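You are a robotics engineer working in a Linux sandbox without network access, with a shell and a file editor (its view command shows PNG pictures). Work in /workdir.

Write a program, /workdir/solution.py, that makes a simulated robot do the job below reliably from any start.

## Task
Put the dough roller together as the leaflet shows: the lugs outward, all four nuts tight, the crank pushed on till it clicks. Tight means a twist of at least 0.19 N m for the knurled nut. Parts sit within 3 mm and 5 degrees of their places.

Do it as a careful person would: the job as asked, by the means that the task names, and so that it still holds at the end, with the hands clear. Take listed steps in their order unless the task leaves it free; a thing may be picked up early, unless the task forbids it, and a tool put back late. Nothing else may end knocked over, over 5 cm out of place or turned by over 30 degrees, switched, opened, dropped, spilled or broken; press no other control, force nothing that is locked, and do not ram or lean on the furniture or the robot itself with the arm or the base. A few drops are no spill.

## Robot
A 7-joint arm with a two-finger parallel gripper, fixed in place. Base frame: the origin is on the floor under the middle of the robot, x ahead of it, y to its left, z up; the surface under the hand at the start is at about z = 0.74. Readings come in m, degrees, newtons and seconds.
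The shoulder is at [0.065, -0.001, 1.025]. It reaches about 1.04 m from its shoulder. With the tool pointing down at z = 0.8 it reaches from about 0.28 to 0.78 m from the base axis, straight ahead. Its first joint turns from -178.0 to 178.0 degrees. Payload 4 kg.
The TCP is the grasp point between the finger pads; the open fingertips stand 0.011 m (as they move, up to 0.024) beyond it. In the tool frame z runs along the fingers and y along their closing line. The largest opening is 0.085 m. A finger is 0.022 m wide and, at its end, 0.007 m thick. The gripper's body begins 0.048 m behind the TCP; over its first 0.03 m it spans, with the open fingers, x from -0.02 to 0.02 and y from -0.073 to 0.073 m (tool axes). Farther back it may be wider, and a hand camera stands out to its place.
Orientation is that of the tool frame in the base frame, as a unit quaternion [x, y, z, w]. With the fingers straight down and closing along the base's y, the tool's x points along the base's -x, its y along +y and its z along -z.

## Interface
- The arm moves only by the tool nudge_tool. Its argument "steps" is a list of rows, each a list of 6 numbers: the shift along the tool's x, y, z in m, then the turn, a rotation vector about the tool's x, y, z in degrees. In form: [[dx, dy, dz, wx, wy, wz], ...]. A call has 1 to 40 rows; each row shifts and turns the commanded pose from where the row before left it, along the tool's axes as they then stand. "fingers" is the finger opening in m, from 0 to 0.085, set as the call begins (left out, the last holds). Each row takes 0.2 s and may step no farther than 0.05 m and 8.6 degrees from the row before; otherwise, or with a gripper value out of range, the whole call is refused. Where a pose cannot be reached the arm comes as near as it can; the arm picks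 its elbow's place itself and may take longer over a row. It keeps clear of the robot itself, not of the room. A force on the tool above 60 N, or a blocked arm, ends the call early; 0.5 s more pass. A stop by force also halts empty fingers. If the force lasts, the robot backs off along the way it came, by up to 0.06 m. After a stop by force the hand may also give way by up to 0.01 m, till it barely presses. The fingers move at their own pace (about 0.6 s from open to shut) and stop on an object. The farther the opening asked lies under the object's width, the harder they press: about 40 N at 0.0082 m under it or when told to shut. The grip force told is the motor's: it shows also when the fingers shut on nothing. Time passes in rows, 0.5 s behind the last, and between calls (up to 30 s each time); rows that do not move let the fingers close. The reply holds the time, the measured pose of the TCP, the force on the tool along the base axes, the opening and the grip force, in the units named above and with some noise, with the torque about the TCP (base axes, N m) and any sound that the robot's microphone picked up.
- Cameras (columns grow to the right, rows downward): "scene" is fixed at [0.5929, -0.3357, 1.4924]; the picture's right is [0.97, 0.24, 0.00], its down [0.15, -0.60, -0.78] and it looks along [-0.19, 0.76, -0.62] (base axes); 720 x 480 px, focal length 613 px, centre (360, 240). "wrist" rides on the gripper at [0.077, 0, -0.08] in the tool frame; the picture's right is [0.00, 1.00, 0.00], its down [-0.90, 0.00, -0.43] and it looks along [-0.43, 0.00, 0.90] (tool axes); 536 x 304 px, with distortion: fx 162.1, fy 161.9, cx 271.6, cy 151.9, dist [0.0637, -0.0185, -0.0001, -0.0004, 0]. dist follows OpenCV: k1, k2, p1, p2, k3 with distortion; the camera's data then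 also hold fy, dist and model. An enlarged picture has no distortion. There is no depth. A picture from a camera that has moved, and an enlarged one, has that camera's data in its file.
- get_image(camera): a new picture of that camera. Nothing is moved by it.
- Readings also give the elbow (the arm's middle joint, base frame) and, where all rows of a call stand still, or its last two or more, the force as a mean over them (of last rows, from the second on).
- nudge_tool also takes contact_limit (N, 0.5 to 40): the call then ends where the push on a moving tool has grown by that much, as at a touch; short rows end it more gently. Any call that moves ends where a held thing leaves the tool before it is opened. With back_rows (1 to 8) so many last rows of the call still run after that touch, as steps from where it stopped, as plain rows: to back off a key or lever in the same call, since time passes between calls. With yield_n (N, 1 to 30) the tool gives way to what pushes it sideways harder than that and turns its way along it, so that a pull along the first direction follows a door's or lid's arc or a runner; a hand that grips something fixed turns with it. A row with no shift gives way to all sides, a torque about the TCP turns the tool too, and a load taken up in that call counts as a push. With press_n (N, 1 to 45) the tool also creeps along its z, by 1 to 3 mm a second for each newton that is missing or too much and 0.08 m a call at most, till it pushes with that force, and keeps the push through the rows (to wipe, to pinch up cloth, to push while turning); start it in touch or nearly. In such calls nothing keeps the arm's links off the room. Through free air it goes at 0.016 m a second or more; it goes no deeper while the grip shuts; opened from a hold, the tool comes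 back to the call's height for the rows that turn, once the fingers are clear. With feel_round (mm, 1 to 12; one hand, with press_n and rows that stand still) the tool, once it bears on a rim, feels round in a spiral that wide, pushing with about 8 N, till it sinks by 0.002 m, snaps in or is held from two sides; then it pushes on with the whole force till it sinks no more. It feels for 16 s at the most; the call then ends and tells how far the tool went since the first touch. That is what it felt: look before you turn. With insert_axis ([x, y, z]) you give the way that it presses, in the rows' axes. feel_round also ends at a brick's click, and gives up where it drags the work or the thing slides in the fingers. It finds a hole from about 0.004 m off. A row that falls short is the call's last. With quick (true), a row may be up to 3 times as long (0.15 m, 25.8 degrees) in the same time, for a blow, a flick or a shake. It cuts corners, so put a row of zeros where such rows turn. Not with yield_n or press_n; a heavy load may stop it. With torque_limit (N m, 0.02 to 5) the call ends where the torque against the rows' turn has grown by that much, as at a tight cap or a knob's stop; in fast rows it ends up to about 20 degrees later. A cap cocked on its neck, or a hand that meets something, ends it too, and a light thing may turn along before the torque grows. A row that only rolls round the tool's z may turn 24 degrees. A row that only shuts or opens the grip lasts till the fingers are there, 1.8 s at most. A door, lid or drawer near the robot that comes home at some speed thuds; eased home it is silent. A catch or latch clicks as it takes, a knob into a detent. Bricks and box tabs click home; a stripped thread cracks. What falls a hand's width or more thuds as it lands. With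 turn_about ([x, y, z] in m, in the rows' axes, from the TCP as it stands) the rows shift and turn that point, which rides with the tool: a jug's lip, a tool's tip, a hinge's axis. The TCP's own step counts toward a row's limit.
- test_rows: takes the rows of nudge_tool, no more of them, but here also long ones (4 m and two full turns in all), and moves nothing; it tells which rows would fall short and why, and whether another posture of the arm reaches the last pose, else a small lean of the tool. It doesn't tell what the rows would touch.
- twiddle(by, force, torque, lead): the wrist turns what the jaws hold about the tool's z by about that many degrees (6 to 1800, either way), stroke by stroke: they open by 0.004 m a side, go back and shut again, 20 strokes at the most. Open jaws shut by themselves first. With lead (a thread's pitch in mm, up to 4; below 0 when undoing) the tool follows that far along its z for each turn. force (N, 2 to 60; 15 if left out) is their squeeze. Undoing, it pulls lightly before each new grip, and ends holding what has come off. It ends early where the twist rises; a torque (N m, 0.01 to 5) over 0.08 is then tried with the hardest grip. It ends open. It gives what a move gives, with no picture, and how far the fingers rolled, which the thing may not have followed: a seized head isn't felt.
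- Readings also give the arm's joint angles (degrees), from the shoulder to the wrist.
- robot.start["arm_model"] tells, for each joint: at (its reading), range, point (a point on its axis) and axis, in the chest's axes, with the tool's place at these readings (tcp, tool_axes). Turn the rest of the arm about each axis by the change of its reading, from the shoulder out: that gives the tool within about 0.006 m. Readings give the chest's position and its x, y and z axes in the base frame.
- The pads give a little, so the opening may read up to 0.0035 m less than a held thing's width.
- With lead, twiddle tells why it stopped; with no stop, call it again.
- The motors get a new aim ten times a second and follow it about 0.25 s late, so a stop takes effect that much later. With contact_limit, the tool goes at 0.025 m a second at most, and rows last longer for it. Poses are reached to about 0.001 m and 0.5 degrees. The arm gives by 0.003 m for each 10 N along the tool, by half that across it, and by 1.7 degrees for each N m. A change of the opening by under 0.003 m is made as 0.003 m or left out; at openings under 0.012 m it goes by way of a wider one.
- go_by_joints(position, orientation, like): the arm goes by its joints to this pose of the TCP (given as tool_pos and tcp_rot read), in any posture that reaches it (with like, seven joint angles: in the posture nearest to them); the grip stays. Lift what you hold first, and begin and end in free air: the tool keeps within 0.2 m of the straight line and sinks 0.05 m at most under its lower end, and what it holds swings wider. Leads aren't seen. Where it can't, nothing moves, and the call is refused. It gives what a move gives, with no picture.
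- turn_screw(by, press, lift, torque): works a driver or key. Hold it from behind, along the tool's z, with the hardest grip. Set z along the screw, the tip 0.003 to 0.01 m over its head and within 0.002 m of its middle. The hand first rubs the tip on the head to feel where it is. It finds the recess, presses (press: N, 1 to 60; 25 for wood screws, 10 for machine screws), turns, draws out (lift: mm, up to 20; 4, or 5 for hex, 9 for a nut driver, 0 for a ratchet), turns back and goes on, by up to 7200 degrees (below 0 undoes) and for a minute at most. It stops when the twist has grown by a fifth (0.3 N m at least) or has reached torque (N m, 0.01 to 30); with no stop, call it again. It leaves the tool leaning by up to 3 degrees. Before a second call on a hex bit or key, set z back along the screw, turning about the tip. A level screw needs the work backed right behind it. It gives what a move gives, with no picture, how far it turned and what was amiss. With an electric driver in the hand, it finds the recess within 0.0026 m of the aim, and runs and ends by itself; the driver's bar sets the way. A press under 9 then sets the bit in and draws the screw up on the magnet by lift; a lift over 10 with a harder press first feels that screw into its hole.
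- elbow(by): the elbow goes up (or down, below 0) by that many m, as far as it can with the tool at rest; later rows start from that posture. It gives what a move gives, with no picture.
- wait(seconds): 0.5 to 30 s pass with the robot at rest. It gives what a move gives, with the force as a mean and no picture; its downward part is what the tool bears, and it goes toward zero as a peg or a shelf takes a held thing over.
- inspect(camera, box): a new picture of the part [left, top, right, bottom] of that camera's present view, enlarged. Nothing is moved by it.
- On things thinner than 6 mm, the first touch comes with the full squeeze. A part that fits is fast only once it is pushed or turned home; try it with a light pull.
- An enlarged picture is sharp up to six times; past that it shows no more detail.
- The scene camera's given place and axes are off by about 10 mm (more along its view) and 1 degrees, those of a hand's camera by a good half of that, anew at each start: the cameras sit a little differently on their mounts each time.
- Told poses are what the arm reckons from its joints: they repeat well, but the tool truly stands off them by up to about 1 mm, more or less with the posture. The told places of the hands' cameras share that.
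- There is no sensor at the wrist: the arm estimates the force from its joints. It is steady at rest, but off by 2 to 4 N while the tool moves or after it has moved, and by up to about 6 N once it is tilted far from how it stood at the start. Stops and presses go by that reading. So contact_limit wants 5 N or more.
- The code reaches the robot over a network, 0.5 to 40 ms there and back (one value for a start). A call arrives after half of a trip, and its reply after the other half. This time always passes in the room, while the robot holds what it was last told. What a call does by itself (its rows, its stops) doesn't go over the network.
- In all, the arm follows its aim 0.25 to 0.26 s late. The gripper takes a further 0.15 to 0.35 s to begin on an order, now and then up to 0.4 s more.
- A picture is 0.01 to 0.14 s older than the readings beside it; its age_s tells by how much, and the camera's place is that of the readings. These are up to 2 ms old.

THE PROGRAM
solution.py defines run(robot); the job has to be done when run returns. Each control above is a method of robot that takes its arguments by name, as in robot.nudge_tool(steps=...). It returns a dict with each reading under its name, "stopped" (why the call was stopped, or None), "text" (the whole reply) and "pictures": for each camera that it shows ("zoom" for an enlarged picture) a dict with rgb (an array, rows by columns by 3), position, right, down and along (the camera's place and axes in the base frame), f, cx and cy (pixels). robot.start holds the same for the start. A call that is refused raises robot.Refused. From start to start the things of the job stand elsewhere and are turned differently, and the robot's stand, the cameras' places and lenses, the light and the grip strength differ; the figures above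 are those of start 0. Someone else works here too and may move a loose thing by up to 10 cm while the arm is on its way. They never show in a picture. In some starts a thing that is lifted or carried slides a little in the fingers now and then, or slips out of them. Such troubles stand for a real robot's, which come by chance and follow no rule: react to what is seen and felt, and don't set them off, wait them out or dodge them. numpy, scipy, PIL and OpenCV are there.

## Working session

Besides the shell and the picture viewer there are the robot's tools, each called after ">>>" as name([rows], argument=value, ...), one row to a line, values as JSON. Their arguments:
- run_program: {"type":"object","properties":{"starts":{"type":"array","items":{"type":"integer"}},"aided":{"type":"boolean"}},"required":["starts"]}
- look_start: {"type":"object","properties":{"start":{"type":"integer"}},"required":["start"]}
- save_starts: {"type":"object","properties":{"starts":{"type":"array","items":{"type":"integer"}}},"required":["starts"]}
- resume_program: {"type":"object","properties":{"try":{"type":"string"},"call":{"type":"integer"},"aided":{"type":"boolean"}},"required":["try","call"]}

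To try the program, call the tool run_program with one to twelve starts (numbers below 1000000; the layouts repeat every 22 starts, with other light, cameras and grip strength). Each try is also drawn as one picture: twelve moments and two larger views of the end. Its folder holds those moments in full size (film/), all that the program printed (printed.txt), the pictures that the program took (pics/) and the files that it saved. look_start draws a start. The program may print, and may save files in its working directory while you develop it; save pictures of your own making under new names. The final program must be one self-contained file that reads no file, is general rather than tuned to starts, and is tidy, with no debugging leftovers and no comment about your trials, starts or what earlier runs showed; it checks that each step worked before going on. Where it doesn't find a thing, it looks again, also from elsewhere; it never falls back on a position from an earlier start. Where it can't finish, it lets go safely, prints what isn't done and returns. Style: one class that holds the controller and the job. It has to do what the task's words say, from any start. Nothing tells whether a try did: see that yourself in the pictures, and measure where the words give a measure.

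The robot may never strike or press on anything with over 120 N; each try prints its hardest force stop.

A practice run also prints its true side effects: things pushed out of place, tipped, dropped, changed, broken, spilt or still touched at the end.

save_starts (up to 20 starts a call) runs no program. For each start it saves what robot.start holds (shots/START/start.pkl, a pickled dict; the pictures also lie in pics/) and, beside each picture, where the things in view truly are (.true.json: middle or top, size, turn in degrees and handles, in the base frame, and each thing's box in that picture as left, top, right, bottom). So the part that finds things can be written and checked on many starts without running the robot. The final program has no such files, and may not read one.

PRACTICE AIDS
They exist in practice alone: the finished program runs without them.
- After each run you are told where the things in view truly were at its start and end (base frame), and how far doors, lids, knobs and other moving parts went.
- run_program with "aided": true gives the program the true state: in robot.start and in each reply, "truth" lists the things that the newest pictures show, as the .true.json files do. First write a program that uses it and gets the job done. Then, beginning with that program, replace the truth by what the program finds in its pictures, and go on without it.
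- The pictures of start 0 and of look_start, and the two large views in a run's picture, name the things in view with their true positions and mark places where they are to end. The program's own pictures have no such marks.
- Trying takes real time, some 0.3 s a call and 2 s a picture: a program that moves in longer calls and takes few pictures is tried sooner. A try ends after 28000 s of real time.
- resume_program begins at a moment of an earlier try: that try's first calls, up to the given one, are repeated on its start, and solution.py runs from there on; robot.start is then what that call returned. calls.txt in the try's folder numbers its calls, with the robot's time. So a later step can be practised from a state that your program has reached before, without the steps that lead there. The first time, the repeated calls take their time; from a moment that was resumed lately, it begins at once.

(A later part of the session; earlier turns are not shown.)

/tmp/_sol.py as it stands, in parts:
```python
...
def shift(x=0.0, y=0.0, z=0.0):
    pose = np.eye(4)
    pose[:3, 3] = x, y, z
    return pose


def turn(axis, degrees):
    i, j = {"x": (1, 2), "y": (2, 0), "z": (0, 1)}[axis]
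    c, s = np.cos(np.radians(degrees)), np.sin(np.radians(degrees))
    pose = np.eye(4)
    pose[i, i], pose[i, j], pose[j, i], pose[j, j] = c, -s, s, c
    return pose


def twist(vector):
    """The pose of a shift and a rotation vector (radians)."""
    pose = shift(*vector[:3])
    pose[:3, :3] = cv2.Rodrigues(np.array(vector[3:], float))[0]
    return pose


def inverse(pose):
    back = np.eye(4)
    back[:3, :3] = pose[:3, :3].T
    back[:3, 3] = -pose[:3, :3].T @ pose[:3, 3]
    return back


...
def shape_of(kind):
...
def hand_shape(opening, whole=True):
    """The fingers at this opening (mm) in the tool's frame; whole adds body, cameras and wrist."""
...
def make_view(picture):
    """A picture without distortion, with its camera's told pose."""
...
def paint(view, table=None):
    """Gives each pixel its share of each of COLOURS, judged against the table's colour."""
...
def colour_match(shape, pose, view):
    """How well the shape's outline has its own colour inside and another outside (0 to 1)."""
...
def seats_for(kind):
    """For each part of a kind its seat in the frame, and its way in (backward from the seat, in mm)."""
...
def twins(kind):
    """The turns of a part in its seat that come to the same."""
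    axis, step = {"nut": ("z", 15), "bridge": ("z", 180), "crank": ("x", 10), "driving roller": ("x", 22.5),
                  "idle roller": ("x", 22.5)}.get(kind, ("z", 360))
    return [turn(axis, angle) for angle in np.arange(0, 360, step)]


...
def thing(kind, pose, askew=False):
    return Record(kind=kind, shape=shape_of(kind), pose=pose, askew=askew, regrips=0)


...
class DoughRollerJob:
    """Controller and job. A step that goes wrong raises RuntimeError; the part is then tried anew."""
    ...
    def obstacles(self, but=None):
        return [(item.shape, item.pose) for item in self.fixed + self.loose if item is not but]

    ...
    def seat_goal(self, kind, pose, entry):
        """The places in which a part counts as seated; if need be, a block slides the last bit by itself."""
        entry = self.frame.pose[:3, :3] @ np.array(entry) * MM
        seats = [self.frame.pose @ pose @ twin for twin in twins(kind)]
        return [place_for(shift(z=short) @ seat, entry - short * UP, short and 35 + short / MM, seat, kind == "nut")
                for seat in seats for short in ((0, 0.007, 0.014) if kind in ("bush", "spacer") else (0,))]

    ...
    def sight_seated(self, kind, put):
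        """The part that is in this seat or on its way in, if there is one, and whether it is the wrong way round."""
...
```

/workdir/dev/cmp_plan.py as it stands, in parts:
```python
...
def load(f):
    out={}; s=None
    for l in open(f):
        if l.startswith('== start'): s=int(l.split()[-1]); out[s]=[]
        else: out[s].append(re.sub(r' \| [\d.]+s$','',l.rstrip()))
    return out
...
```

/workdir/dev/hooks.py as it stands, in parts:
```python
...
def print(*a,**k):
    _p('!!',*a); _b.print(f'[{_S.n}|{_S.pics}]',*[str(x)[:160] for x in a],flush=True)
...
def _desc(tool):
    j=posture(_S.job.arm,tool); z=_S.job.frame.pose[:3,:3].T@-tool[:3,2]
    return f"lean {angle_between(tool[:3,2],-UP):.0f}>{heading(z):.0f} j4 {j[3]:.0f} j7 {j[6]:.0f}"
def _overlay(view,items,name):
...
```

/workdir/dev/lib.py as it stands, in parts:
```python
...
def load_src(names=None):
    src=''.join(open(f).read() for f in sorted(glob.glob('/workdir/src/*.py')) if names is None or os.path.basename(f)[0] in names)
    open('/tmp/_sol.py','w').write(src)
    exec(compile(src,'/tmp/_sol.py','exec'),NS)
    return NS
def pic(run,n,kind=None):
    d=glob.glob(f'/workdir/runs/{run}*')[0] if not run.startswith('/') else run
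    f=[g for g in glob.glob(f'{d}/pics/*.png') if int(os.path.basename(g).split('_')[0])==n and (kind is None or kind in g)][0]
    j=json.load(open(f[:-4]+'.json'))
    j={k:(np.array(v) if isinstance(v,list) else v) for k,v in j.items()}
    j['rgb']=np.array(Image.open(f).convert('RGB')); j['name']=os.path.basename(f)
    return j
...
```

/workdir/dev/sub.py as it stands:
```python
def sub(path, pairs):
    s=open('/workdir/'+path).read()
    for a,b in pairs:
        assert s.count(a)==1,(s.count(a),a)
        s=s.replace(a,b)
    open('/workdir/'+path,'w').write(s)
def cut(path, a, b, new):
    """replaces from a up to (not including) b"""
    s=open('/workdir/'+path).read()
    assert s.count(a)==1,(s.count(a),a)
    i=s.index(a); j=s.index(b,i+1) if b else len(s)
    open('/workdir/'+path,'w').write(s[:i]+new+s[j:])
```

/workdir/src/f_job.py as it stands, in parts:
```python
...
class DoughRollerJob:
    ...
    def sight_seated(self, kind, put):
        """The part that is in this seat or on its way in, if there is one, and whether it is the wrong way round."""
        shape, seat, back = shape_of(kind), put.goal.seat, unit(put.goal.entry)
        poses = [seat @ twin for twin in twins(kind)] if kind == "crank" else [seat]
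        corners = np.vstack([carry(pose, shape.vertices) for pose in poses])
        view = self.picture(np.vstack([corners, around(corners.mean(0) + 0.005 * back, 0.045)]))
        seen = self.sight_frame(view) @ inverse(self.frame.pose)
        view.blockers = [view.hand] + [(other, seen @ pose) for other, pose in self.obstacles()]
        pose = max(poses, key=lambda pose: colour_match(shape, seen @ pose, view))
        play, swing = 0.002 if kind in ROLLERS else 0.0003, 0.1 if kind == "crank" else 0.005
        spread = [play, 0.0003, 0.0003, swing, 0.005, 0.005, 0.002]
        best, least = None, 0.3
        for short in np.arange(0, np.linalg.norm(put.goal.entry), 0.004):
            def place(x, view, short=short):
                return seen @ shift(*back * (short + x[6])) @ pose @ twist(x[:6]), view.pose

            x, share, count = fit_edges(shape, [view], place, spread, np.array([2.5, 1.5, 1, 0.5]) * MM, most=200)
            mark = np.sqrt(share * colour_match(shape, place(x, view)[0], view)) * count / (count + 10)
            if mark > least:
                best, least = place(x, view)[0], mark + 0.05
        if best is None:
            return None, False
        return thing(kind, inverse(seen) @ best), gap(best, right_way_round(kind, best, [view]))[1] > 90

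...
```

```bash
cd /workdir && ls runs | tail -22; for d in runs/029_* runs/027_* runs/026_*; do echo $d; grep -a "sight_seated crank" $d/log.txt | cut -c1-200; done
```

```text
028_start0
028_start1
028_start10
028_start11
028_start2
028_start3
028_start4
028_start5
028_start7
028_start8
029_start2002
029_start2008
029_start2009
029_start2010
029_start2011
029_start2012
029_start2013
029_start2014
029_start2015
029_start2016
029_start2017
029_start2018
runs/029_start2002
[736|165] sight_seated crank [0.12, 0.11, 0.09, 0.1, 0.09] None
[785|178] sight_seated crank [0.71, 0.71, 0.46, 0.37, 0.34] ([-0.12, 0.08, 0.01], 0.75, 'err [0.8, -1.5, 0.2] yaw -45.0 vs 45.0 tilt 90')
runs/029_start2008
[688|155] sight_seated crank [0.69, 0.69, 0.41, 0.35, 0.29, 0.27] ([0.05, 0.17, -0.01], 0.67, 'err [-0.5, -1.1, -0.0] yaw -134.9 vs -45.0 tilt 90')
runs/029_start2009
[644|142] sight_seated crank [0.74, 0.74, 0.47, 0.39, 0.35, 0.32] ([0.28, 0.38, -0.04], 0.68, 'err [0.1, -0.2, 0.4] yaw -89.8 vs 0.0 tilt 90')
runs/029_start2010
[882|208] sight_seated crank [0.37, 0.37, 0.19, 0.18, 0.18] ([0.42, 0.39, -0.0], 0.36, 'err [-0.7, -2.6, -0.2] yaw -44.9 vs 45.0 tilt 90')
runs/029_start2011
[655|150] sight_seated crank [0.38, 0.25, 0.24, 0.21, 0.18] ([-0.1, 0.76, 0.02], 0.42, 'err [0.7, -0.3, 0.3] yaw -89.9 vs 0.0 tilt 90')
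runs/029_start2012
[669|151] sight_seated crank [0.3, 0.63, 0.19, 0.14, 0.13] ([0.71, 0.53, -0.0], 0.72, 'err [-0.9, -0.9, 0.8] yaw -90.0 vs 0.0 tilt 90')
runs/029_start2013
[775|165] sight_seated crank [0.08, 0.07, 0.06, 0.05, 0.07] None
[826|177] sight_seated crank [0.78, 0.78, 0.53, 0.48, 0.38] ([0.85, 0.58, -0.06], 0.75, 'err [-0.1, -0.6, 0.3] yaw -45.0 vs 46.0 tilt 90')
runs/029_start2014
[818|183] sight_seated crank [0.26, 0.17, 0.16, 0.17, 0.13] None
runs/029_start2015
[742|175] sight_seated crank [0.7, 0.7, 0.44, 0.38, 0.32] ([0.36, 0.17, -0.05], 0.71, 'err [0.2, -1.4, -0.0] yaw -90.1 vs 0.0 tilt 90')
runs/029_start2016
[665|144] sight_seated crank [0.77, 0.77, 0.49, 0.41, 0.36] ([0.52, 0.79, -0.03], 0.76, 'err [0.5, -0.4, 0.5] yaw -44.8 vs 45.0 tilt 90')
runs/029_start2017
runs/029_start2018
[648|133] sight_seated crank [0.68, 0.26, 0.21, 0.19, 0.19] ([0.11, 0.31, -0.0], 0.76, 'err [-1.7, 0.0, -0.5] yaw 179.9 vs -90.0 tilt 90')
runs/027_start17
[638|154] sight_seated crank [0.7, 0.68, 0.49, 0.4, 0.36] ([0.23, 0.65, -0.18], 0.73, 'err [1.4, 0.5, -0.3] yaw -45.1 vs 46.0 tilt 90')
runs/027_start18
[734|157] sight_seated crank [0.71, 0.71, 0.47, 0.39, 0.34] ([0.24, 0.19, 0.14], 0.61, 'err [-1.1, -0.5, 1.0] yaw -90.0 vs 0.0 tilt 90')
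runs/027_start2002
runs/027_start2007
[694|150] sight_seated crank [0.75, 0.75, 0.45, 0.37, 0.35] ([0.32, -0.02, -0.11], 0.71, 'err [-0.6, -1.6, 0.5] yaw -90.1 vs 0.0 tilt 90')
runs/027_start6
[745|173] sight_seated crank [0.64, 0.64, 0.4, 0.31, 0.3, 0.28] ([0.03, 0.09, 0.03], 0.73, 'err [-1.3, -0.2, 0.8] yaw -134.9 vs -45.0 tilt 90')
runs/027_start9
[753|171] sight_seated crank [0.56, 0.56, 0.37, 0.29, 0.3, 0.28] ([0.27, 0.29, 0.02], 0.73, 'err [0.0, -1.3, 0.5] yaw -90.2 vs 0.0 tilt 90')
runs/026_start0
runs/026_start1
runs/026_start10
runs/026_start14
runs/026_start17
runs/026_start18
runs/026_start2
runs/026_start21
runs/026_start3
runs/026_start6
runs/026_start7
runs/026_start8
```

```bash
cd /workdir && cat > dev/t_crank.py <<'E'
import sys,pickle,time,re; sys.path.insert(0,'/workdir/dev')
from lib import *
globals().update(load_src())
class Fake: pass
def case(run,k):
    d=glob.glob(f'/workdir/runs/{run}*')[0]
    S=pickle.load(open(d+'/states.pkl','rb'))[k]
    ns=sorted({int(os.path.basename(g).split('_')[0]) for g in glob.glob(d+'/pics/*.png')})
    p=pic(run,ns[k])
    r=Fake(); r.start=pickle.load(open('shots/0/start.pkl','rb')); job=DoughRollerJob(r)
    job.fixed=[thing(*e) for e in S['fixed']]; job.loose=[thing(*e) for e in S['loose']]; job.frame=job.fixed[0]; job.table=S['table']
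    def picture(points=None):
        view=paint(make_view(p),S['table_colour']); view.pose,view.tool=S['pose'],S['tool']
        view.hand=(hand_shape(S['opening'],False),view.tool); view.blockers=[view.hand]+job.obstacles(); job.view=view
        return view
    job.picture=picture
    pose,entry=seats_for('crank')[0]
    goal=job.seat_goal('crank',pose,entry)[0]
    return job,Record(goal=goal)
if __name__=='__main__':
  ims=[]
  for d in sorted(glob.glob('runs/029_*')+glob.glob('runs/027_*')):
    for l in open(d+'/log.txt'):
        m=re.match(r'\[\s*\d+\|\s*(\d+)\] sight_seated crank',l)
        if m:
            run=os.path.basename(d); k=int(m[1])
            job,put=case(run,k); t=time.time()
            part,wrong=job.sight_seated('crank',put)
            view=job.view; shape=shape_of('crank')
            cm=[colour_match(shape,put.goal.seat@tw,view) for tw in twins('crank')]
            order=np.argsort(cm)[::-1][:5]
            rel=part and inverse(put.goal.seat)@part.pose
            print(run,k,'top',[(int(i*10),round(cm[i],2)) for i in order],'->',part and (np.round(rel[:3,3]*1000,1).tolist(),round(np.degrees(np.arctan2(rel[2,1],rel[1,1])),1),round(colour_match(shape,part.pose,view),2)),f'{time.time()-t:.1f}s',flush=True)
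E
python3 dev/t_crank.py
```

```text
027_start17 154 top [(270, 0.43), (280, 0.3), (260, 0.29), (290, 0.27), (190, 0.23)] -> ([0.2, 0.7, -0.2], np.float64(-89.0), 0.73) 0.4s
027_start18 157 top [(270, 0.36), (280, 0.33), (260, 0.32), (290, 0.29), (190, 0.24)] -> ([0.2, 0.2, 0.1], np.float64(-89.0), 0.61) 0.4s
027_start2007 150 top [(280, 0.49), (290, 0.32), (270, 0.32), (300, 0.28), (260, 0.24)] -> ([0.3, -0.0, -0.1], np.float64(-78.0), 0.71) 0.4s
027_start6 173 top [(280, 0.75), (290, 0.33), (270, 0.31), (260, 0.24), (300, 0.23)] -> ([0.0, 0.1, 0.0], np.float64(-80.2), 0.73) 0.4s
027_start9 171 top [(280, 0.41), (290, 0.34), (270, 0.33), (300, 0.28), (260, 0.25)] -> ([0.3, 0.3, 0.0], np.float64(-78.0), 0.73) 0.4s
029_start2002 165 top [(170, 0.14), (10, 0.13), (120, 0.13), (160, 0.1), (20, 0.1)] -> None 0.4s
029_start2002 178 top [(280, 0.45), (290, 0.31), (270, 0.3), (260, 0.27), (350, 0.23)] -> ([-0.1, 0.1, 0.0], np.float64(-81.6), 0.75) 0.4s
029_start2008 155 top [(280, 0.58), (290, 0.32), (270, 0.29), (300, 0.26), (260, 0.23)] -> ([0.0, 0.2, -0.0], np.float64(-78.9), 0.67) 0.4s
029_start2009 142 top [(280, 0.38), (270, 0.33), (290, 0.33), (260, 0.31), (300, 0.24)] -> ([0.3, 0.4, -0.0], np.float64(-83.2), 0.68) 0.4s
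029_start2010 208 top [(270, 0.33), (280, 0.33), (260, 0.32), (290, 0.3), (300, 0.23)] -> ([0.4, 0.4, -0.0], np.float64(-88.2), 0.36) 0.4s
029_start2011 150 top [(280, 0.35), (270, 0.33), (290, 0.32), (260, 0.31), (250, 0.25)] -> ([-0.1, 0.8, 0.0], np.float64(-82.8), 0.42) 0.4s
029_start2012 151 top [(280, 0.37), (270, 0.35), (290, 0.33), (260, 0.32), (300, 0.25)] -> ([0.7, 0.5, -0.0], np.float64(-84.2), 0.72) 0.4s
029_start2013 165 top [(30, 0.09), (120, 0.09), (130, 0.09), (60, 0.09), (40, 0.08)] -> None 0.4s
029_start2013 177 top [(270, 0.57), (280, 0.35), (260, 0.32), (290, 0.29), (250, 0.23)] -> ([0.8, 0.6, -0.1], np.float64(-89.8), 0.75) 0.3s
029_start2014 183 top [(280, 0.34), (270, 0.33), (260, 0.32), (290, 0.3), (250, 0.23)] -> None 0.4s
029_start2015 175 top [(280, 0.53), (290, 0.32), (270, 0.31), (260, 0.28), (250, 0.22)] -> ([0.4, 0.2, -0.1], np.float64(-81.4), 0.71) 0.4s
029_start2016 144 top [(280, 0.59), (270, 0.34), (290, 0.33), (260, 0.29), (300, 0.24)] -> ([0.5, 0.8, -0.0], np.float64(-82.0), 0.76) 0.4s
029_start2018 133 top [(280, 0.36), (270, 0.32), (290, 0.3), (260, 0.29), (250, 0.22)] -> ([0.1, 0.3, -0.0], np.float64(-83.8), 0.76) 0.4s
```

```bash
cd /workdir && python3 - <<'E'
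import sys; sys.path.insert(0,'dev')
from sub import sub
sub('src/f_job.py',[
('''        poses = [seat @ twin for twin in twins(kind)] if kind == "crank" else [seat]
''','''        poses = [seat @ turn("x", angle) for angle in (range(0, 360, 2) if kind == "crank" else [0])]
'''),
('''        pose = max(poses, key=lambda pose: colour_match(shape, seen @ pose, view))
        play,''','''        play,'''),
('''            def place(x, view, short=short):
                return seen @ shift(*back * (short + x[6])) @ pose @ twist(x[:6]), view.pose
''','''            guess = max((seen @ shift(*back * short) @ pose for pose in poses),
                        key=lambda pose: colour_match(shape, pose, view))

            def place(x, view, guess=guess):
                return shift(*back * x[6]) @ guess @ twist(x[:6]), view.pose
'''),
])
E
python3 dev/t_crank.py
```

```text
027_start17 154 top [(270, 0.43), (280, 0.3), (260, 0.29), (290, 0.27), (190, 0.23)] -> ([0.2, 0.7, -0.2], np.float64(-89.0), 0.73) 2.7s
027_start18 157 top [(270, 0.36), (280, 0.33), (260, 0.32), (290, 0.29), (190, 0.24)] -> ([0.2, 0.2, 0.1], np.float64(-89.0), 0.61) 2.6s
027_start2007 150 top [(280, 0.49), (290, 0.32), (270, 0.32), (300, 0.28), (260, 0.24)] -> ([0.3, -0.0, -0.1], np.float64(-78.0), 0.71) 2.7s
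027_start6 173 top [(280, 0.75), (290, 0.33), (270, 0.31), (260, 0.24), (300, 0.23)] -> ([0.0, 0.1, 0.0], np.float64(-80.2), 0.73) 3.3s
027_start9 171 top [(280, 0.41), (290, 0.34), (270, 0.33), (300, 0.28), (260, 0.25)] -> ([0.3, 0.3, 0.0], np.float64(-77.9), 0.73) 3.2s
029_start2002 165 top [(170, 0.14), (10, 0.13), (120, 0.13), (160, 0.1), (20, 0.1)] -> None 2.8s
029_start2002 178 top [(280, 0.45), (290, 0.31), (270, 0.3), (260, 0.27), (350, 0.23)] -> ([-0.1, 0.1, 0.0], np.float64(-81.6), 0.75) 2.8s
029_start2008 155 top [(280, 0.58), (290, 0.32), (270, 0.29), (300, 0.26), (260, 0.23)] -> ([0.0, 0.2, -0.0], np.float64(-78.9), 0.67) 3.3s
029_start2009 142 top [(280, 0.38), (270, 0.33), (290, 0.33), (260, 0.31), (300, 0.24)] -> ([0.3, 0.4, -0.0], np.float64(-83.2), 0.68) 3.3s
029_start2010 208 top [(270, 0.33), (280, 0.33), (260, 0.32), (290, 0.3), (300, 0.23)] -> ([0.5, 0.4, 0.0], np.float64(-85.0), 0.77) 2.6s
029_start2011 150 top [(280, 0.35), (270, 0.33), (290, 0.32), (260, 0.31), (250, 0.25)] -> ([-0.0, 0.8, 0.0], np.float64(-85.2), 0.75) 2.7s
029_start2012 151 top [(280, 0.37), (270, 0.35), (290, 0.33), (260, 0.32), (300, 0.25)] -> ([0.6, 0.5, -0.0], np.float64(-84.2), 0.73) 2.8s
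029_start2013 165 top [(30, 0.09), (120, 0.09), (130, 0.09), (60, 0.09), (40, 0.08)] -> None 2.8s
029_start2013 177 top [(270, 0.57), (280, 0.35), (260, 0.32), (290, 0.29), (250, 0.23)] -> ([0.8, 0.6, -0.1], np.float64(-89.8), 0.75) 2.8s
029_start2014 183 top [(280, 0.34), (270, 0.33), (260, 0.32), (290, 0.3), (250, 0.23)] -> ([0.4, 0.3, -0.0], np.float64(-85.1), 0.72) 2.8s
029_start2015 175 top [(280, 0.53), (290, 0.32), (270, 0.31), (260, 0.28), (250, 0.22)] -> ([0.4, 0.2, -0.1], np.float64(-81.4), 0.71) 2.8s
029_start2016 144 top [(280, 0.59), (270, 0.34), (290, 0.33), (260, 0.29), (300, 0.24)] -> ([0.5, 0.8, -0.0], np.float64(-82.0), 0.76) 2.8s
029_start2018 133 top [(280, 0.36), (270, 0.32), (290, 0.3), (260, 0.29), (250, 0.22)] -> ([0.1, 0.3, -0.0], np.float64(-83.8), 0.76) 2.7s
```

```bash
cd /workdir; grep -a -n "choose\|route\|!!\|set down\|== fitted" runs/029_start2017/log.txt | cut -c1-220 | tail -40; grep -ac "route None" runs/029_*/log.txt; grep -a "route None" runs/029_*/log.txt | cut -c1-220
```

```text
145:[278| 81] == fitted spacer clock 498.3
146:[278| 81] choose idle roller seat w44 cost 6 at [-313.9, 88.6, 33.9] yaw -19.3 tilt 0.1 lean 6>-109 j4 40 j7 31 0.6s
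149:[290| 84] route 38 2.5s [38.0, 64.0, 0.0, 39.0, 5.0, 74.0, 31.0] [13.0, 25.0, 0.0, 92.0, 1.0, 57.0, 76.0]
162:[304| 87] == fitted idle roller clock 544.2
163:[304| 87] choose pressure block seat w15 cost 23 at [344.8, -138.3, -0.3] yaw 146.8 tilt 0.1 lean 0>-112 j4 111 j7 -91 5.4s
166:[316| 90] route 59 0.9s [-32.0, 34.0, 0.0, 110.0, 0.0, 36.0, -91.0] [25.0, 34.0, 0.0, 75.0, 0.0, 72.0, -115.0]
175:[331| 92] == fitted pressure block clock 602.6
176:[331| 92] choose pressure block seat w15 cost 41 at [173.0, 77.4, -0.1] yaw -153.0 tilt 0.1 lean 5>27 j4 81 j7 -52 8.3s
181:[345| 97] route 40 0.3s [-8.0, 50.0, 0.0, 80.0, -5.0, 53.0, -52.0] [0.0, 27.0, 0.0, 86.0, 6.0, 67.0, 87.0]
194:[360| 99] == fitted pressure block clock 656.2
195:[360| 99] choose bridge seat w22 cost 18 at [-161.7, -95.7, 0.1] yaw -176.3 tilt 0.1 lean 5>-87 j4 111 j7 -40 6.0s
198:[372|102] route 17 0.1s [38.0, 34.0, 0.0, 110.0, 5.0, 32.0, -39.0] [25.0, 25.0, 0.0, 86.0, 2.0, 65.0, -26.0]
207:[382|104] == fitted bridge clock 699.9
208:[382|104] choose bridge seat w22 cost 4 at [-464.9, -146.4, -0.1] yaw 104.4 tilt 0.1 lean 0>-112 j4 53 j7 45 0.2s
215:[391|110] choose bridge seat w22 cost 4 at [-464.9, -146.4, -0.1] yaw 104.4 tilt 0.1 lean 0>-112 j4 53 j7 45 0.2s
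221:[403|116] route 66 0.7s [60.0, 60.0, 0.0, 52.0, 0.0, 68.0, 45.0] [0.0, 26.0, 0.0, 84.0, -0.0, 70.0, -0.0]
236:[426|118] == fitted bridge clock 760.7
237:[426|118] choose nut seat w26 cost 5 at [6.5, -98.3, -0.0] yaw 89.6 tilt 0.1 lean 0>-112 j4 117 j7 151 3.8s
243:[441|124] route 35 1.1s [14.0, 32.0, 0.0, 115.0, 0.0, 33.0, 151.0] [21.0, 35.0, 0.0, 69.0, -0.0, 77.0, 84.0]
272:[469|126] == fitted nut clock 1069.3
273:[469|126] choose nut seat w26 cost 0 at [-25.5, -155.0, -0.1] yaw 89.5 tilt 0.1 lean 0>-112 j4 125 j7 -7 1.8s
276:[481|129] route 35 0.3s [21.0, 28.0, 0.0, 123.0, 0.0, 29.0, -7.0] [25.0, 28.0, 0.0, 81.0, 3.0, 72.0, 78.0]
316:[513|132] == fitted nut clock 1370.6
317:[513|132] choose nut seat w26 cost 1 at [33.0, 218.8, 0.2] yaw 89.7 tilt 0.1 lean 0>-112 j4 34 j7 -6 1.6s
321:[526|136] route 34 0.3s [5.0, 69.0, 0.0, 30.0, -0.0, 80.0, -6.0] [1.0, 23.0, 0.0, 89.0, 1.0, 68.0, 73.0]
323:[529|136] !! nut: the nut has left the fingers
328:[552|143] choose nut STAGE w26 cost 8 at [-156.5, -21.5, 0.1] yaw 90.8 tilt 0.1 lean 10>151 j4 77 j7 25 8.0s
332:[565|147] route 65 2.3s [32.0, 52.0, 0.0, 77.0, 6.0, 60.0, 25.0] [-41.0, 46.0, 0.0, 81.0, 0.0, 63.0, 0.0]
339:[580|147] set down nut [425.0, -100.0, 0.0] yaw -9.9 tilt 0.1 lean 10>52 j4 82 j7 -0 kept True
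340:[580|147] choose nut seat w26 cost 1 at [425.0, -100.0, 0.0] yaw -9.9 tilt 0.1 lean 0>-112 j4 95 j7 1 0.3s
343:[592|150] route 30 0.1s [-41.0, 41.0, 0.0, 94.0, -0.0, 45.0, 1.0] [1.0, 22.0, 0.0, 90.0, -0.0, 68.0, 74.0]
371:[617|152] == fitted nut clock 1750.8
372:[617|152] choose nut STAGE w26 cost 24 at [202.3, 79.7, 12.2] yaw 81.3 tilt 89.4 lean 50>-5 j4 57 j7 -50 1.9s
376:[630|155] !! nut: the nut has left the fingers
381:[652|162] choose nut STAGE w26 cost 24 at [255.5, -81.0, 12.3] yaw 111.2 tilt 89.7 lean 50>16 j4 64 j7 -16 2.1s
384:[664|165] route None 0.0s [-41.0, 65.0, 0.0, 64.0, -25.0, 95.0, -18.0] [40.0, 35.0, 0.0, 136.0, 24.0, -32.0, -6.0]
387:[668|165] !! nut: the nut has left the fingers
449:[1012|272] choose nut None 0.0s
450:[1012|272] !! Not finished: no nut was found that could be taken. Still to fit: 1 x nut, 1 x crank
451:[1013|272] !! END wall 2365 cpu 174 fitted 13 clock 2376.6
runs/029_start2002/log.txt:2
runs/029_start2008/log.txt:1
runs/029_start2009/log.txt:0
runs/029_start2010/log.txt:5
runs/029_start2011/log.txt:0
runs/029_start2012/log.txt:2
runs/029_start2013/log.txt:3
runs/029_start2014/log.txt:3
runs/029_start2015/log.txt:2
runs/029_start2016/log.txt:1
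runs/029_start2017/log.txt:1
runs/029_start2018/log.txt:0
runs/029_start2002/log.txt:[242| 75] route None 0.0s [82.0, 55.0, 0.0, 59.0, -5.0, 63.0, -125.0] [57.0, 19.0, 0.0, 125.0, -18.0, -10.0, -80.0]
runs/029_start2002/log.txt:[434|116] route None 15.8s [51.0, 75.0, 0.0, 19.0, 9.0, 83.0, 113.0] [47.0, 36.0, 0.0, 71.0, 11.0, 73.0, 85.0]
runs/029_start2008/log.txt:[193| 63] route None 0.0s [-22.0, 40.0, 0.0, 92.0, 0.0, 48.0, -118.0] [-72.0, 17.0, 0.0, 129.0, 69.0, -20.0, -138.0]
runs/029_start2010/log.txt:[181| 55] route None 0.0s [70.0, 57.0, 0.0, 55.0, -2.0, 74.0, -112.0] [34.0, 12.0, 0.0, 131.0, 81.0, -7.0, -162.0]
runs/029_start2010/log.txt:[308| 81] route None 15.5s [8.0, 53.0, 0.0, 77.0, -20.0, 61.0, 128.0] [64.0, 34.0, 0.0, 78.0, 19.0, 76.0, -115.0]
runs/029_start2010/log.txt:[457|124] route None 0.0s [12.0, 64.0, 0.0, 50.0, 9.0, 91.0, 19.0] [-14.0, 56.0, 0.0, 138.0, 40.0, -74.0, 10.0]
runs/029_start2010/log.txt:[481|129] route None 0.0s [14.0, 67.0, 0.0, 44.0, 8.0, 98.0, 15.0] [-21.0, 51.0, 0.0, 123.0, 75.0, -57.0, -7.0]
runs/029_start2010/log.txt:[784|183] route None 0.0s [65.0, 76.0, 0.0, 48.0, 51.0, 85.0, -128.0] [36.0, 48.0, 0.0, 120.0, -89.0, -54.0, 14.0]
runs/029_start2012/log.txt:[338| 97] route None 14.8s [-44.0, 76.0, 0.0, 15.0, 9.0, 85.0, -68.0] [-57.0, 40.0, 0.0, 95.0, 18.0, 48.0, -106.0]
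runs/029_start2012/log.txt:[523|128] route None 14.1s [-22.0, 64.0, 0.0, 54.0, 24.0, 74.0, 58.0] [-63.0, 58.0, 0.0, 60.0, 4.0, 87.0, 7.0]
runs/029_start2013/log.txt:[150| 47] route None 0.0s [78.0, 51.0, 0.0, 68.0, -0.0, 61.0, -123.0] [44.0, 19.0, 0.0, 126.0, -1.0, -9.0, -88.0]
runs/029_start2013/log.txt:[395|100] route None 0.0s [17.0, 59.0, 0.0, 61.0, 13.0, 82.0, 28.0] [-14.0, 56.0, 0.0, 139.0, 41.0, -75.0, 11.0]
runs/029_start2013/log.txt:[431|110] route None 0.0s [20.0, 65.0, 0.0, 58.0, 11.0, 101.0, 13.0] [30.0, 40.0, 0.0, 126.0, -75.0, -39.0, 20.0]
runs/029_start2014/log.txt:[147| 52] route None 0.0s [82.0, 55.0, 0.0, 60.0, 0.0, 73.0, -132.0] [49.0, 13.0, 0.0, 128.0, -85.0, -7.0, -8.0]
runs/029_start2014/log.txt:[709|164] route None 0.0s [-14.0, 39.0, 0.0, 132.0, 51.0, -35.0, -15.0] [34.0, 46.0, 0.0, 116.0, 80.0, 50.0, 24.0]
runs/029_start2014/log.txt:[727|167] route None 0.0s [-14.0, 73.0, 0.0, 44.0, -28.0, 105.0, -32.0] [13.0, 35.0, 0.0, 136.0, -28.0, -32.0, 7.0]
runs/029_start2015/log.txt:[172| 70] route None 0.0s [34.0, 42.0, 0.0, 88.0, -0.0, 51.0, -110.0] [10.0, 18.0, 0.0, 128.0, -36.0, -12.0, -62.0]
runs/029_start2015/log.txt:[667|165] route None 0.0s [-41.0, 56.0, 0.0, 138.0, 37.0, -71.0, 16.0] [-31.0, 64.0, 0.0, 49.0, -2.0, 98.0, -3.0]
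runs/029_start2016/log.txt:[200| 60] route None 0.0s [70.0, 52.0, 0.0, 66.0, 0.0, 62.0, -119.0] [27.0, 20.0, 0.0, 123.0, 62.0, -14.0, -139.0]
runs/029_start2017/log.txt:[664|165] route None 0.0s [-41.0, 65.0, 0.0, 64.0, -25.0, 95.0, -18.0] [40.0, 35.0, 0.0, 136.0, 24.0, -32.0, -6.0]
```

```bash
cd /workdir && sed -i 's/j4 {j\[3\]:.0f} j7/j4 {j[3]:.0f} j6 {j[5]:.0f} j7/' dev/t_plan.py dev/hooks.py && ls shots | tr '\n' ' '; export OMP_NUM_THREADS=1 OPENBLAS_NUM_THREADS=1; (python3 dev/t_plan.py 0 1 2 3 4 5 6 7 8 9 > /tmp/plan_a0.txt &  python3 dev/t_plan.py 10 11 12 13 14 15 16 17 18 19 > /tmp/plan_a1.txt; wait); cat /tmp/plan_a0.txt /tmp/plan_a1.txt > /tmp/plan_a.txt; grep "driving" /tmp/plan_a.txt; echo; grep -E "j6 (-|[0-9] |1[0-9] )" /tmp/plan_a.txt | grep -v driving
```

```text
0 1 10 1000 1001 1003 1005 11 12 13 14 15 16 17 18 19 2 20 21 3 4 5 6 7 8 9   driving roller  seat  w44 cost 20 | pick r0.65 lean 5->0 j4 61 j6 58 j7 -125 c0 | put lean 45->-83 j4 130 j6 -31 j7 -93 c16 | 9.3s
  driving roller  seat  w44 cost 36 | pick r0.56 lean 8->45 j4 79 j6 52 j7 -129 c0 | put lean 40->-82 j4 134 j6 -25 j7 -93 c31 | 12.3s
  driving roller  seat  w44 cost 44 | pick r0.55 lean 0->75 j4 82 j6 50 j7 -149 c0 | put lean 23->-90 j4 130 j6 6 j7 -135 c40 | 26.3s
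  driving roller  seat  w44 cost 39 | pick r0.66 lean 0->96 j4 49 j6 68 j7 -131 c0 | put lean 23->-90 j4 114 j6 16 j7 -137 c35 | 13.2s
  driving roller  seat  w44 cost 36 | pick r0.68 lean 8->57 j4 35 j6 79 j7 -113 c0 | put lean 40->-82 j4 133 j6 -24 j7 -93 c31 | 13.9s
  driving roller  seat  w44 cost 19 | pick r0.66 lean 0->68 j4 49 j6 68 j7 -149 c0 | put lean 45->-90 j4 133 j6 -34 j7 -86 c15 | 7.8s
  driving roller  seat  w44 cost 19 | pick r0.50 lean 0->86 j4 93 j6 43 j7 -117 c0 | put lean 45->-90 j4 133 j6 -35 j7 -99 c15 | 9.2s
  driving roller  seat  w44 cost 19 | pick r0.38 lean 0->82 j4 119 j6 28 j7 -113 c0 | put lean 45->-90 j4 131 j6 -38 j7 -107 c15 | 10.3s
  driving roller  seat  w44 cost 29 | pick r0.61 lean 6->93 j4 57 j6 69 j7 -111 c0 | put lean 39->-90 j4 135 j6 -26 j7 -96 c25 | 16.1s
  driving roller  seat  w44 cost 36 | pick r0.72 lean 6->-87 j4 31 j6 76 j7 -152 c0 | put lean 51->-90 j4 129 j6 -47 j7 -77 c28 | 10.3s
  driving roller  seat  w44 cost 16 | pick r0.35 lean 0->88 j4 125 j6 24 j7 -80 c0 | put lean 45->-90 j4 111 j6 42 j7 50 c14 | 9.4s
  driving roller  seat  w44 cost 19 | pick r0.60 lean 0->90 j4 70 j6 56 j7 -123 c0 | put lean 45->-90 j4 131 j6 -32 j7 -90 c15 | 8.4s
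  driving roller  seat  w44 cost 36 | pick r0.58 lean 8->126 j4 63 j6 68 j7 -133 c0 | put lean 40->-98 j4 135 j6 -26 j7 -78 c31 | 15.8s
  driving roller  seat  w44 cost 29 | pick r0.52 lean 6->104 j4 83 j6 54 j7 -108 c0 | put lean 39->-90 j4 129 j6 -21 j7 -82 c24 | 12.9s
  driving roller  seat  w44 cost 19 | pick r0.61 lean 0->86 j4 68 j6 57 j7 -119 c0 | put lean 45->-90 j4 128 j6 -31 j7 -101 c15 | 9.1s
  driving roller  seat  w44 cost 41 | pick r0.66 lean 0->71 j4 52 j6 66 j7 -152 c0 | put lean 23->-90 j4 119 j6 13 j7 -134 c37 | 21.9s
  driving roller  seat  w44 cost 36 | pick r0.76 lean 23->-93 j4 40 j6 62 j7 7 c0 | put lean 45->-83 j4 121 j6 -31 j7 110 c16 | 24.0s
  driving roller  seat  w44 cost 29 | pick r0.65 lean 6->78 j4 45 j6 74 j7 -135 c0 | put lean 39->-90 j4 135 j6 -25 j7 -85 c25 | 13.2s
  driving roller  seat  w44 cost 37 | pick r0.76 lean 23->-89 j4 41 j6 61 j7 20 c0 | put lean 45->-90 j4 103 j6 -32 j7 140 c16 | 22.8s
  driving roller  seat  w44 cost 18 | pick r0.63 lean 0->96 j4 62 j6 61 j7 -114 c0 | put lean 45->-90 j4 131 j6 -32 j7 -90 c15 | 8.6s

  spacer          seat  w15 cost 25 | pick r0.42 lean 10->-75 j4 126 j6 13 j7 39 c0 | put lean 10->180 j4 63 j6 72 j7 -120 c6 | 2.9s
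  bridge          seat  w22 cost 8 | pick r0.28 lean 0->32 j4 137 j6 12 j7 -63 c0 | put lean 0->90 j4 86 j6 62 j7 1 c3 | 0.5s
  bush            seat  w15 cost 29 | pick r0.25 lean 10->169 j4 139 j6 17 j7 -149 c0 | put lean 10->180 j4 96 j6 52 j7 -125 c6 | 3.2s
  spacer          seat  w15 cost 28 | pick r0.37 lean 10->-92 j4 135 j6 7 j7 51 c0 | put lean 10->180 j4 94 j6 57 j7 -124 c6 | 2.9s
  bridge          seat  w22 cost 30 | pick r0.29 lean 5->98 j4 135 j6 18 j7 -3 c0 | put lean 5->90 j4 95 j6 63 j7 -17 c25 | 1.8s
  bridge          STAGE w22 cost 32 | pick r0.52 lean 35->-128 j4 107 j6 40 j7 -139 c5 | put lean 35->-140 j4 136 j6 -33 j7 2 c9 | 4.7s
  nut             seat  w26 cost 2 | pick r0.32 lean 0->-143 j4 130 j6 18 j7 15 c0 | put lean 0->-90 j4 89 j6 62 j7 73 c1 | 0.9s
  nut             seat  w26 cost 1 | pick r0.33 lean 0->132 j4 129 j6 18 j7 6 c0 | put lean 0->-165 j4 100 j6 58 j7 85 c1 | 0.7s
  nut             STAGE w26 cost 2 | pick r0.27 lean 5->49 j4 134 j6 19 j7 -1 c0 | put lean 5->60 j4 89 j6 48 j7 1 c1 | 2.6s
  bush            seat  w15 cost 30 | pick r0.39 lean 10->-90 j4 131 j6 8 j7 63 c0 | put lean 10->180 j4 71 j6 66 j7 -127 c6 | 3.5s
  nut             seat  w26 cost 2 | pick r0.31 lean 0->176 j4 132 j6 16 j7 -3 c0 | put lean 0->-90 j4 79 j6 67 j7 85 c1 | 0.4s
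  spacer          seat  w15 cost 25 | pick r0.38 lean 10->-71 j4 129 j6 16 j7 82 c0 | put lean 10->180 j4 74 j6 67 j7 -123 c6 | 2.7s
  nut             seat  w26 cost 1 | pick r0.32 lean 0->81 j4 130 j6 18 j7 2 c0 | put lean 0->165 j4 91 j6 62 j7 76 c0 | 0.6s
  bush            seat  w15 cost 31 | pick r0.38 lean 10->-87 j4 135 j6 4 j7 -54 c0 | put lean 10->180 j4 74 j6 63 j7 -119 c6 | 2.3s
  bush            seat  w15 cost 29 | pick r0.37 lean 10->-81 j4 133 j6 11 j7 94 c0 | put lean 10->180 j4 92 j6 50 j7 -103 c5 | 1.5s
  bush            seat  w15 cost 28 | pick r0.41 lean 10->-165 j4 126 j6 13 j7 -69 c0 | put lean 10->0 j4 69 j6 67 j7 127 c6 | 1.9s
  nut             seat  w26 cost 2 | pick r0.30 lean 0->101 j4 133 j6 15 j7 -2 c0 | put lean 0->165 j4 90 j6 62 j7 81 c0 | 0.9s
  crank           STAGE w24 cost 26 | pick r0.73 lean 10->-173 j4 30 j6 72 j7 -68 c0 | put lean 10->-125 j4 114 j6 18 j7 32 c17 | 5.7s
  spacer          seat  w15 cost 24 | pick r0.40 lean 10->-95 j4 127 j6 17 j7 78 c0 | put lean 10->180 j4 104 j6 46 j7 -90 c5 | 2.2s
  bridge          seat  w22 cost 22 | pick r0.27 lean 5->19 j4 135 j6 17 j7 139 c0 | put lean 5->-90 j4 105 j6 49 j7 24 c12 | 4.5s
  bridge          seat  w22 cost 7 | pick r0.30 lean 0->-2 j4 134 j6 14 j7 -44 c0 | put lean 0->90 j4 74 j6 67 j7 39 c4 | 0.4s
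  nut             STAGE w26 cost 31 | pick r0.63 lean 60->179 j4 43 j6 89 j7 -129 c1 | put lean 60->-80 j4 119 j6 -60 j7 -1 c10 | 5.6s
  bush            seat  w15 cost 34 | pick r0.42 lean 10->1 j4 122 j6 17 j7 75 c7 | put lean 10->180 j4 64 j6 72 j7 -144 c7 | 5.2s
  spacer          seat  w15 cost 27 | pick r0.39 lean 10->-76 j4 131 j6 9 j7 34 c0 | put lean 10->180 j4 61 j6 76 j7 -144 c7 | 3.7s
  nut             seat  w26 cost 2 | pick r0.31 lean 0->101 j4 131 j6 17 j7 -11 c0 | put lean 0->-135 j4 78 j6 67 j7 86 c1 | 1.8s
  bridge          seat  w22 cost 20 | pick r0.38 lean 5->-100 j4 125 j6 18 j7 66 c0 | put lean 5->-90 j4 98 j6 53 j7 45 c13 | 4.6s
  nut             STAGE w26 cost 3 | pick r0.25 lean 5->106 j4 138 j6 16 j7 -0 c0 | put lean 5->25 j4 90 j6 48 j7 1 c1 | 2.3s
  pressure block  STAGE w44 cost 38 | pick r0.89 lean 40->-129 j4 38 j6 31 j7 -40 c0 | put lean 40->-85 j4 118 j6 -35 j7 -22 c28 | 1.1s
  bridge          seat  w22 cost 7 | pick r0.30 lean 0->115 j4 134 j6 15 j7 -73 c0 | put lean 0->180 j4 84 j6 63 j7 12 c3 | 0.6s
  bush            seat  w15 cost 32 | pick r0.36 lean 10->-75 j4 138 j6 3 j7 93 c0 | put lean 10->180 j4 74 j6 63 j7 -119 c6 | 3.0s
  bush            seat  w15 cost 24 | pick r0.50 lean 10->-75 j4 112 j6 19 j7 -28 c0 | put lean 10->0 j4 62 j6 70 j7 123 c6 | 2.1s
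  spacer          seat  w44 cost 7 | pick r0.31 lean 0->-99 j4 131 j6 19 j7 102 c0 | put lean 0->180 j4 95 j6 52 j7 0 c4 | 0.2s
  spacer          seat  w15 cost 37 | pick r0.34 lean 5->-61 j4 136 j6 11 j7 38 c0 | put lean 5->180 j4 45 j6 81 j7 -133 c18 | 1.8s
  pressure block  seat  w15 cost 19 | pick r0.34 lean 0->78 j4 131 j6 17 j7 1 c0 | put lean 0->180 j4 84 j6 61 j7 71 c4 | 1.2s
  bush            seat  w44 cost 48 | pick r0.56 lean 65->-80 j4 135 j6 -88 j7 2 c0 | put lean 65->-90 j4 91 j6 -55 j7 32 c27 | 2.9s
  crank           STAGE w24 cost 24 | pick r0.73 lean 10->-162 j4 31 j6 72 j7 -68 c0 | put lean 10->-115 j4 112 j6 19 j7 30 c17 | 5.3s
```

```bash
cd /workdir && cat dev/fuzz.py; ls dev/fuzz; tail -5 dev/fuzz/*.txt | cut -c1-200 | tail -40
```

```text
"""fuzz.py TAG STARTS...: plans the recovery in each dropped scene; skips those that simply lie upright"""
import sys; args=sys.argv[1:]; sys.argv=sys.argv[:1]
from t_plan import *
def job_for(R):
    r=Fake(); r.start=pickle.load(open(f"shots/{R['start']}/start.pkl",'rb')); job=DoughRollerJob(r)
    job.fixed=[thing(*e) for e in R['fixed']]; job.frame=job.fixed[0]; job.loose=[thing(*e) for e in R['loose']]; job.ground=list(R['ground'])
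    job.ground.append(carry(job.loose[-1].pose,job.loose[-1].shape.middle)[:2])
    for p in job.loose:
        if p.kind in ('spacer','bridge') and p.pose[2,2]<0: p.pose=p.pose@shift(z=p.shape.high[2])@turn('x',180)
    part=job.loose[-1]; job.loose=[p for p in job.loose if p is part or p.kind!=part.kind]
    job.fixed+=[thing(*e) for e in R['loose'][:-1] if e[0]==part.kind]
    return job,part
def where(job,p):
    r=inverse(job.frame.pose)@p.pose; m=carry(r,p.shape.middle)
    return f'{np.round(m*1000).astype(int).tolist()} tilt {angle_between(r[:3,2],UP):.0f} low {(lowest(p.shape,p.pose)-job.table)*1000:.0f} r{np.hypot(*(carry(p.pose,p.shape.middle)[:2]-(.06,0))):.2f}'
def chain(R):
    job,part=job_for(R); kind=R['kind']; seat=job.seat_goal(kind,*seats_for(kind)[R['seat']]); text=where(job,part); steps=[]
    for it in range(7):
        plan=job.choose(kind,seat)
        if plan is None: return False,text,steps
        steps.append(f"{'seat' if plan.final else 'stage'}{'' if plan.part is part else '-'+plan.part.kind}{plan.grip.width:.0f}/{plan.cost:.0f}")
        if plan.final: return True,text,steps
        put=job.plan_put(plan.part,plan.grip,plan.goal)
        plan.part.pose,plan.part.askew=put.goal.pose,False; plan.part.regrips+=1
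    return False,text,steps+['LOOP']
def plain(R):
    job,p=job_for(R)
    return p.pose[2,2]>.99 and lowest(p.shape,p.pose)<job.table+.001 and clearance(p.shape,p.pose,job.obstacles(p),.04)>=.04
def seated(R):
    job,p=job_for(R); s=job.frame.pose@seats_for(R['kind'])[R['seat']][0]
    return np.linalg.norm((p.pose[:3,3]-s[:3,3])[:2])<.003
if __name__=='__main__':
    out=open(f'dev/fuzz/{args[0]}.txt','a')
    for a in args[1:]:
        s,*only=a.split(':')
        for i,R in enumerate(pickle.load(open(f'dev/fuzz/{s}.pkl','rb'))):
            if only and str(i) not in only: continue
            t=time.time()
            if not only and (plain(R) or seated(R)): print(f"{s}:{i} {R['kind']} PLAIN",file=out,flush=True); continue
            ok,text,steps=chain(R)
            print(f"{s}:{i} {R['kind']} {'ok' if ok else 'FAIL'} {text} {' '.join(steps)} {time.time()-t:.0f}s",file=out,flush=True)
0.pkl
1.pkl
10.pkl
11.pkl
12.pkl
13.pkl
14.pkl
16.pkl
18.pkl
2.pkl
3.pkl
4.pkl
5.pkl
6.pkl
7.pkl
8.pkl
9.pkl
a.txt
b.txt
c.txttail: option used in invalid context -- 5
```

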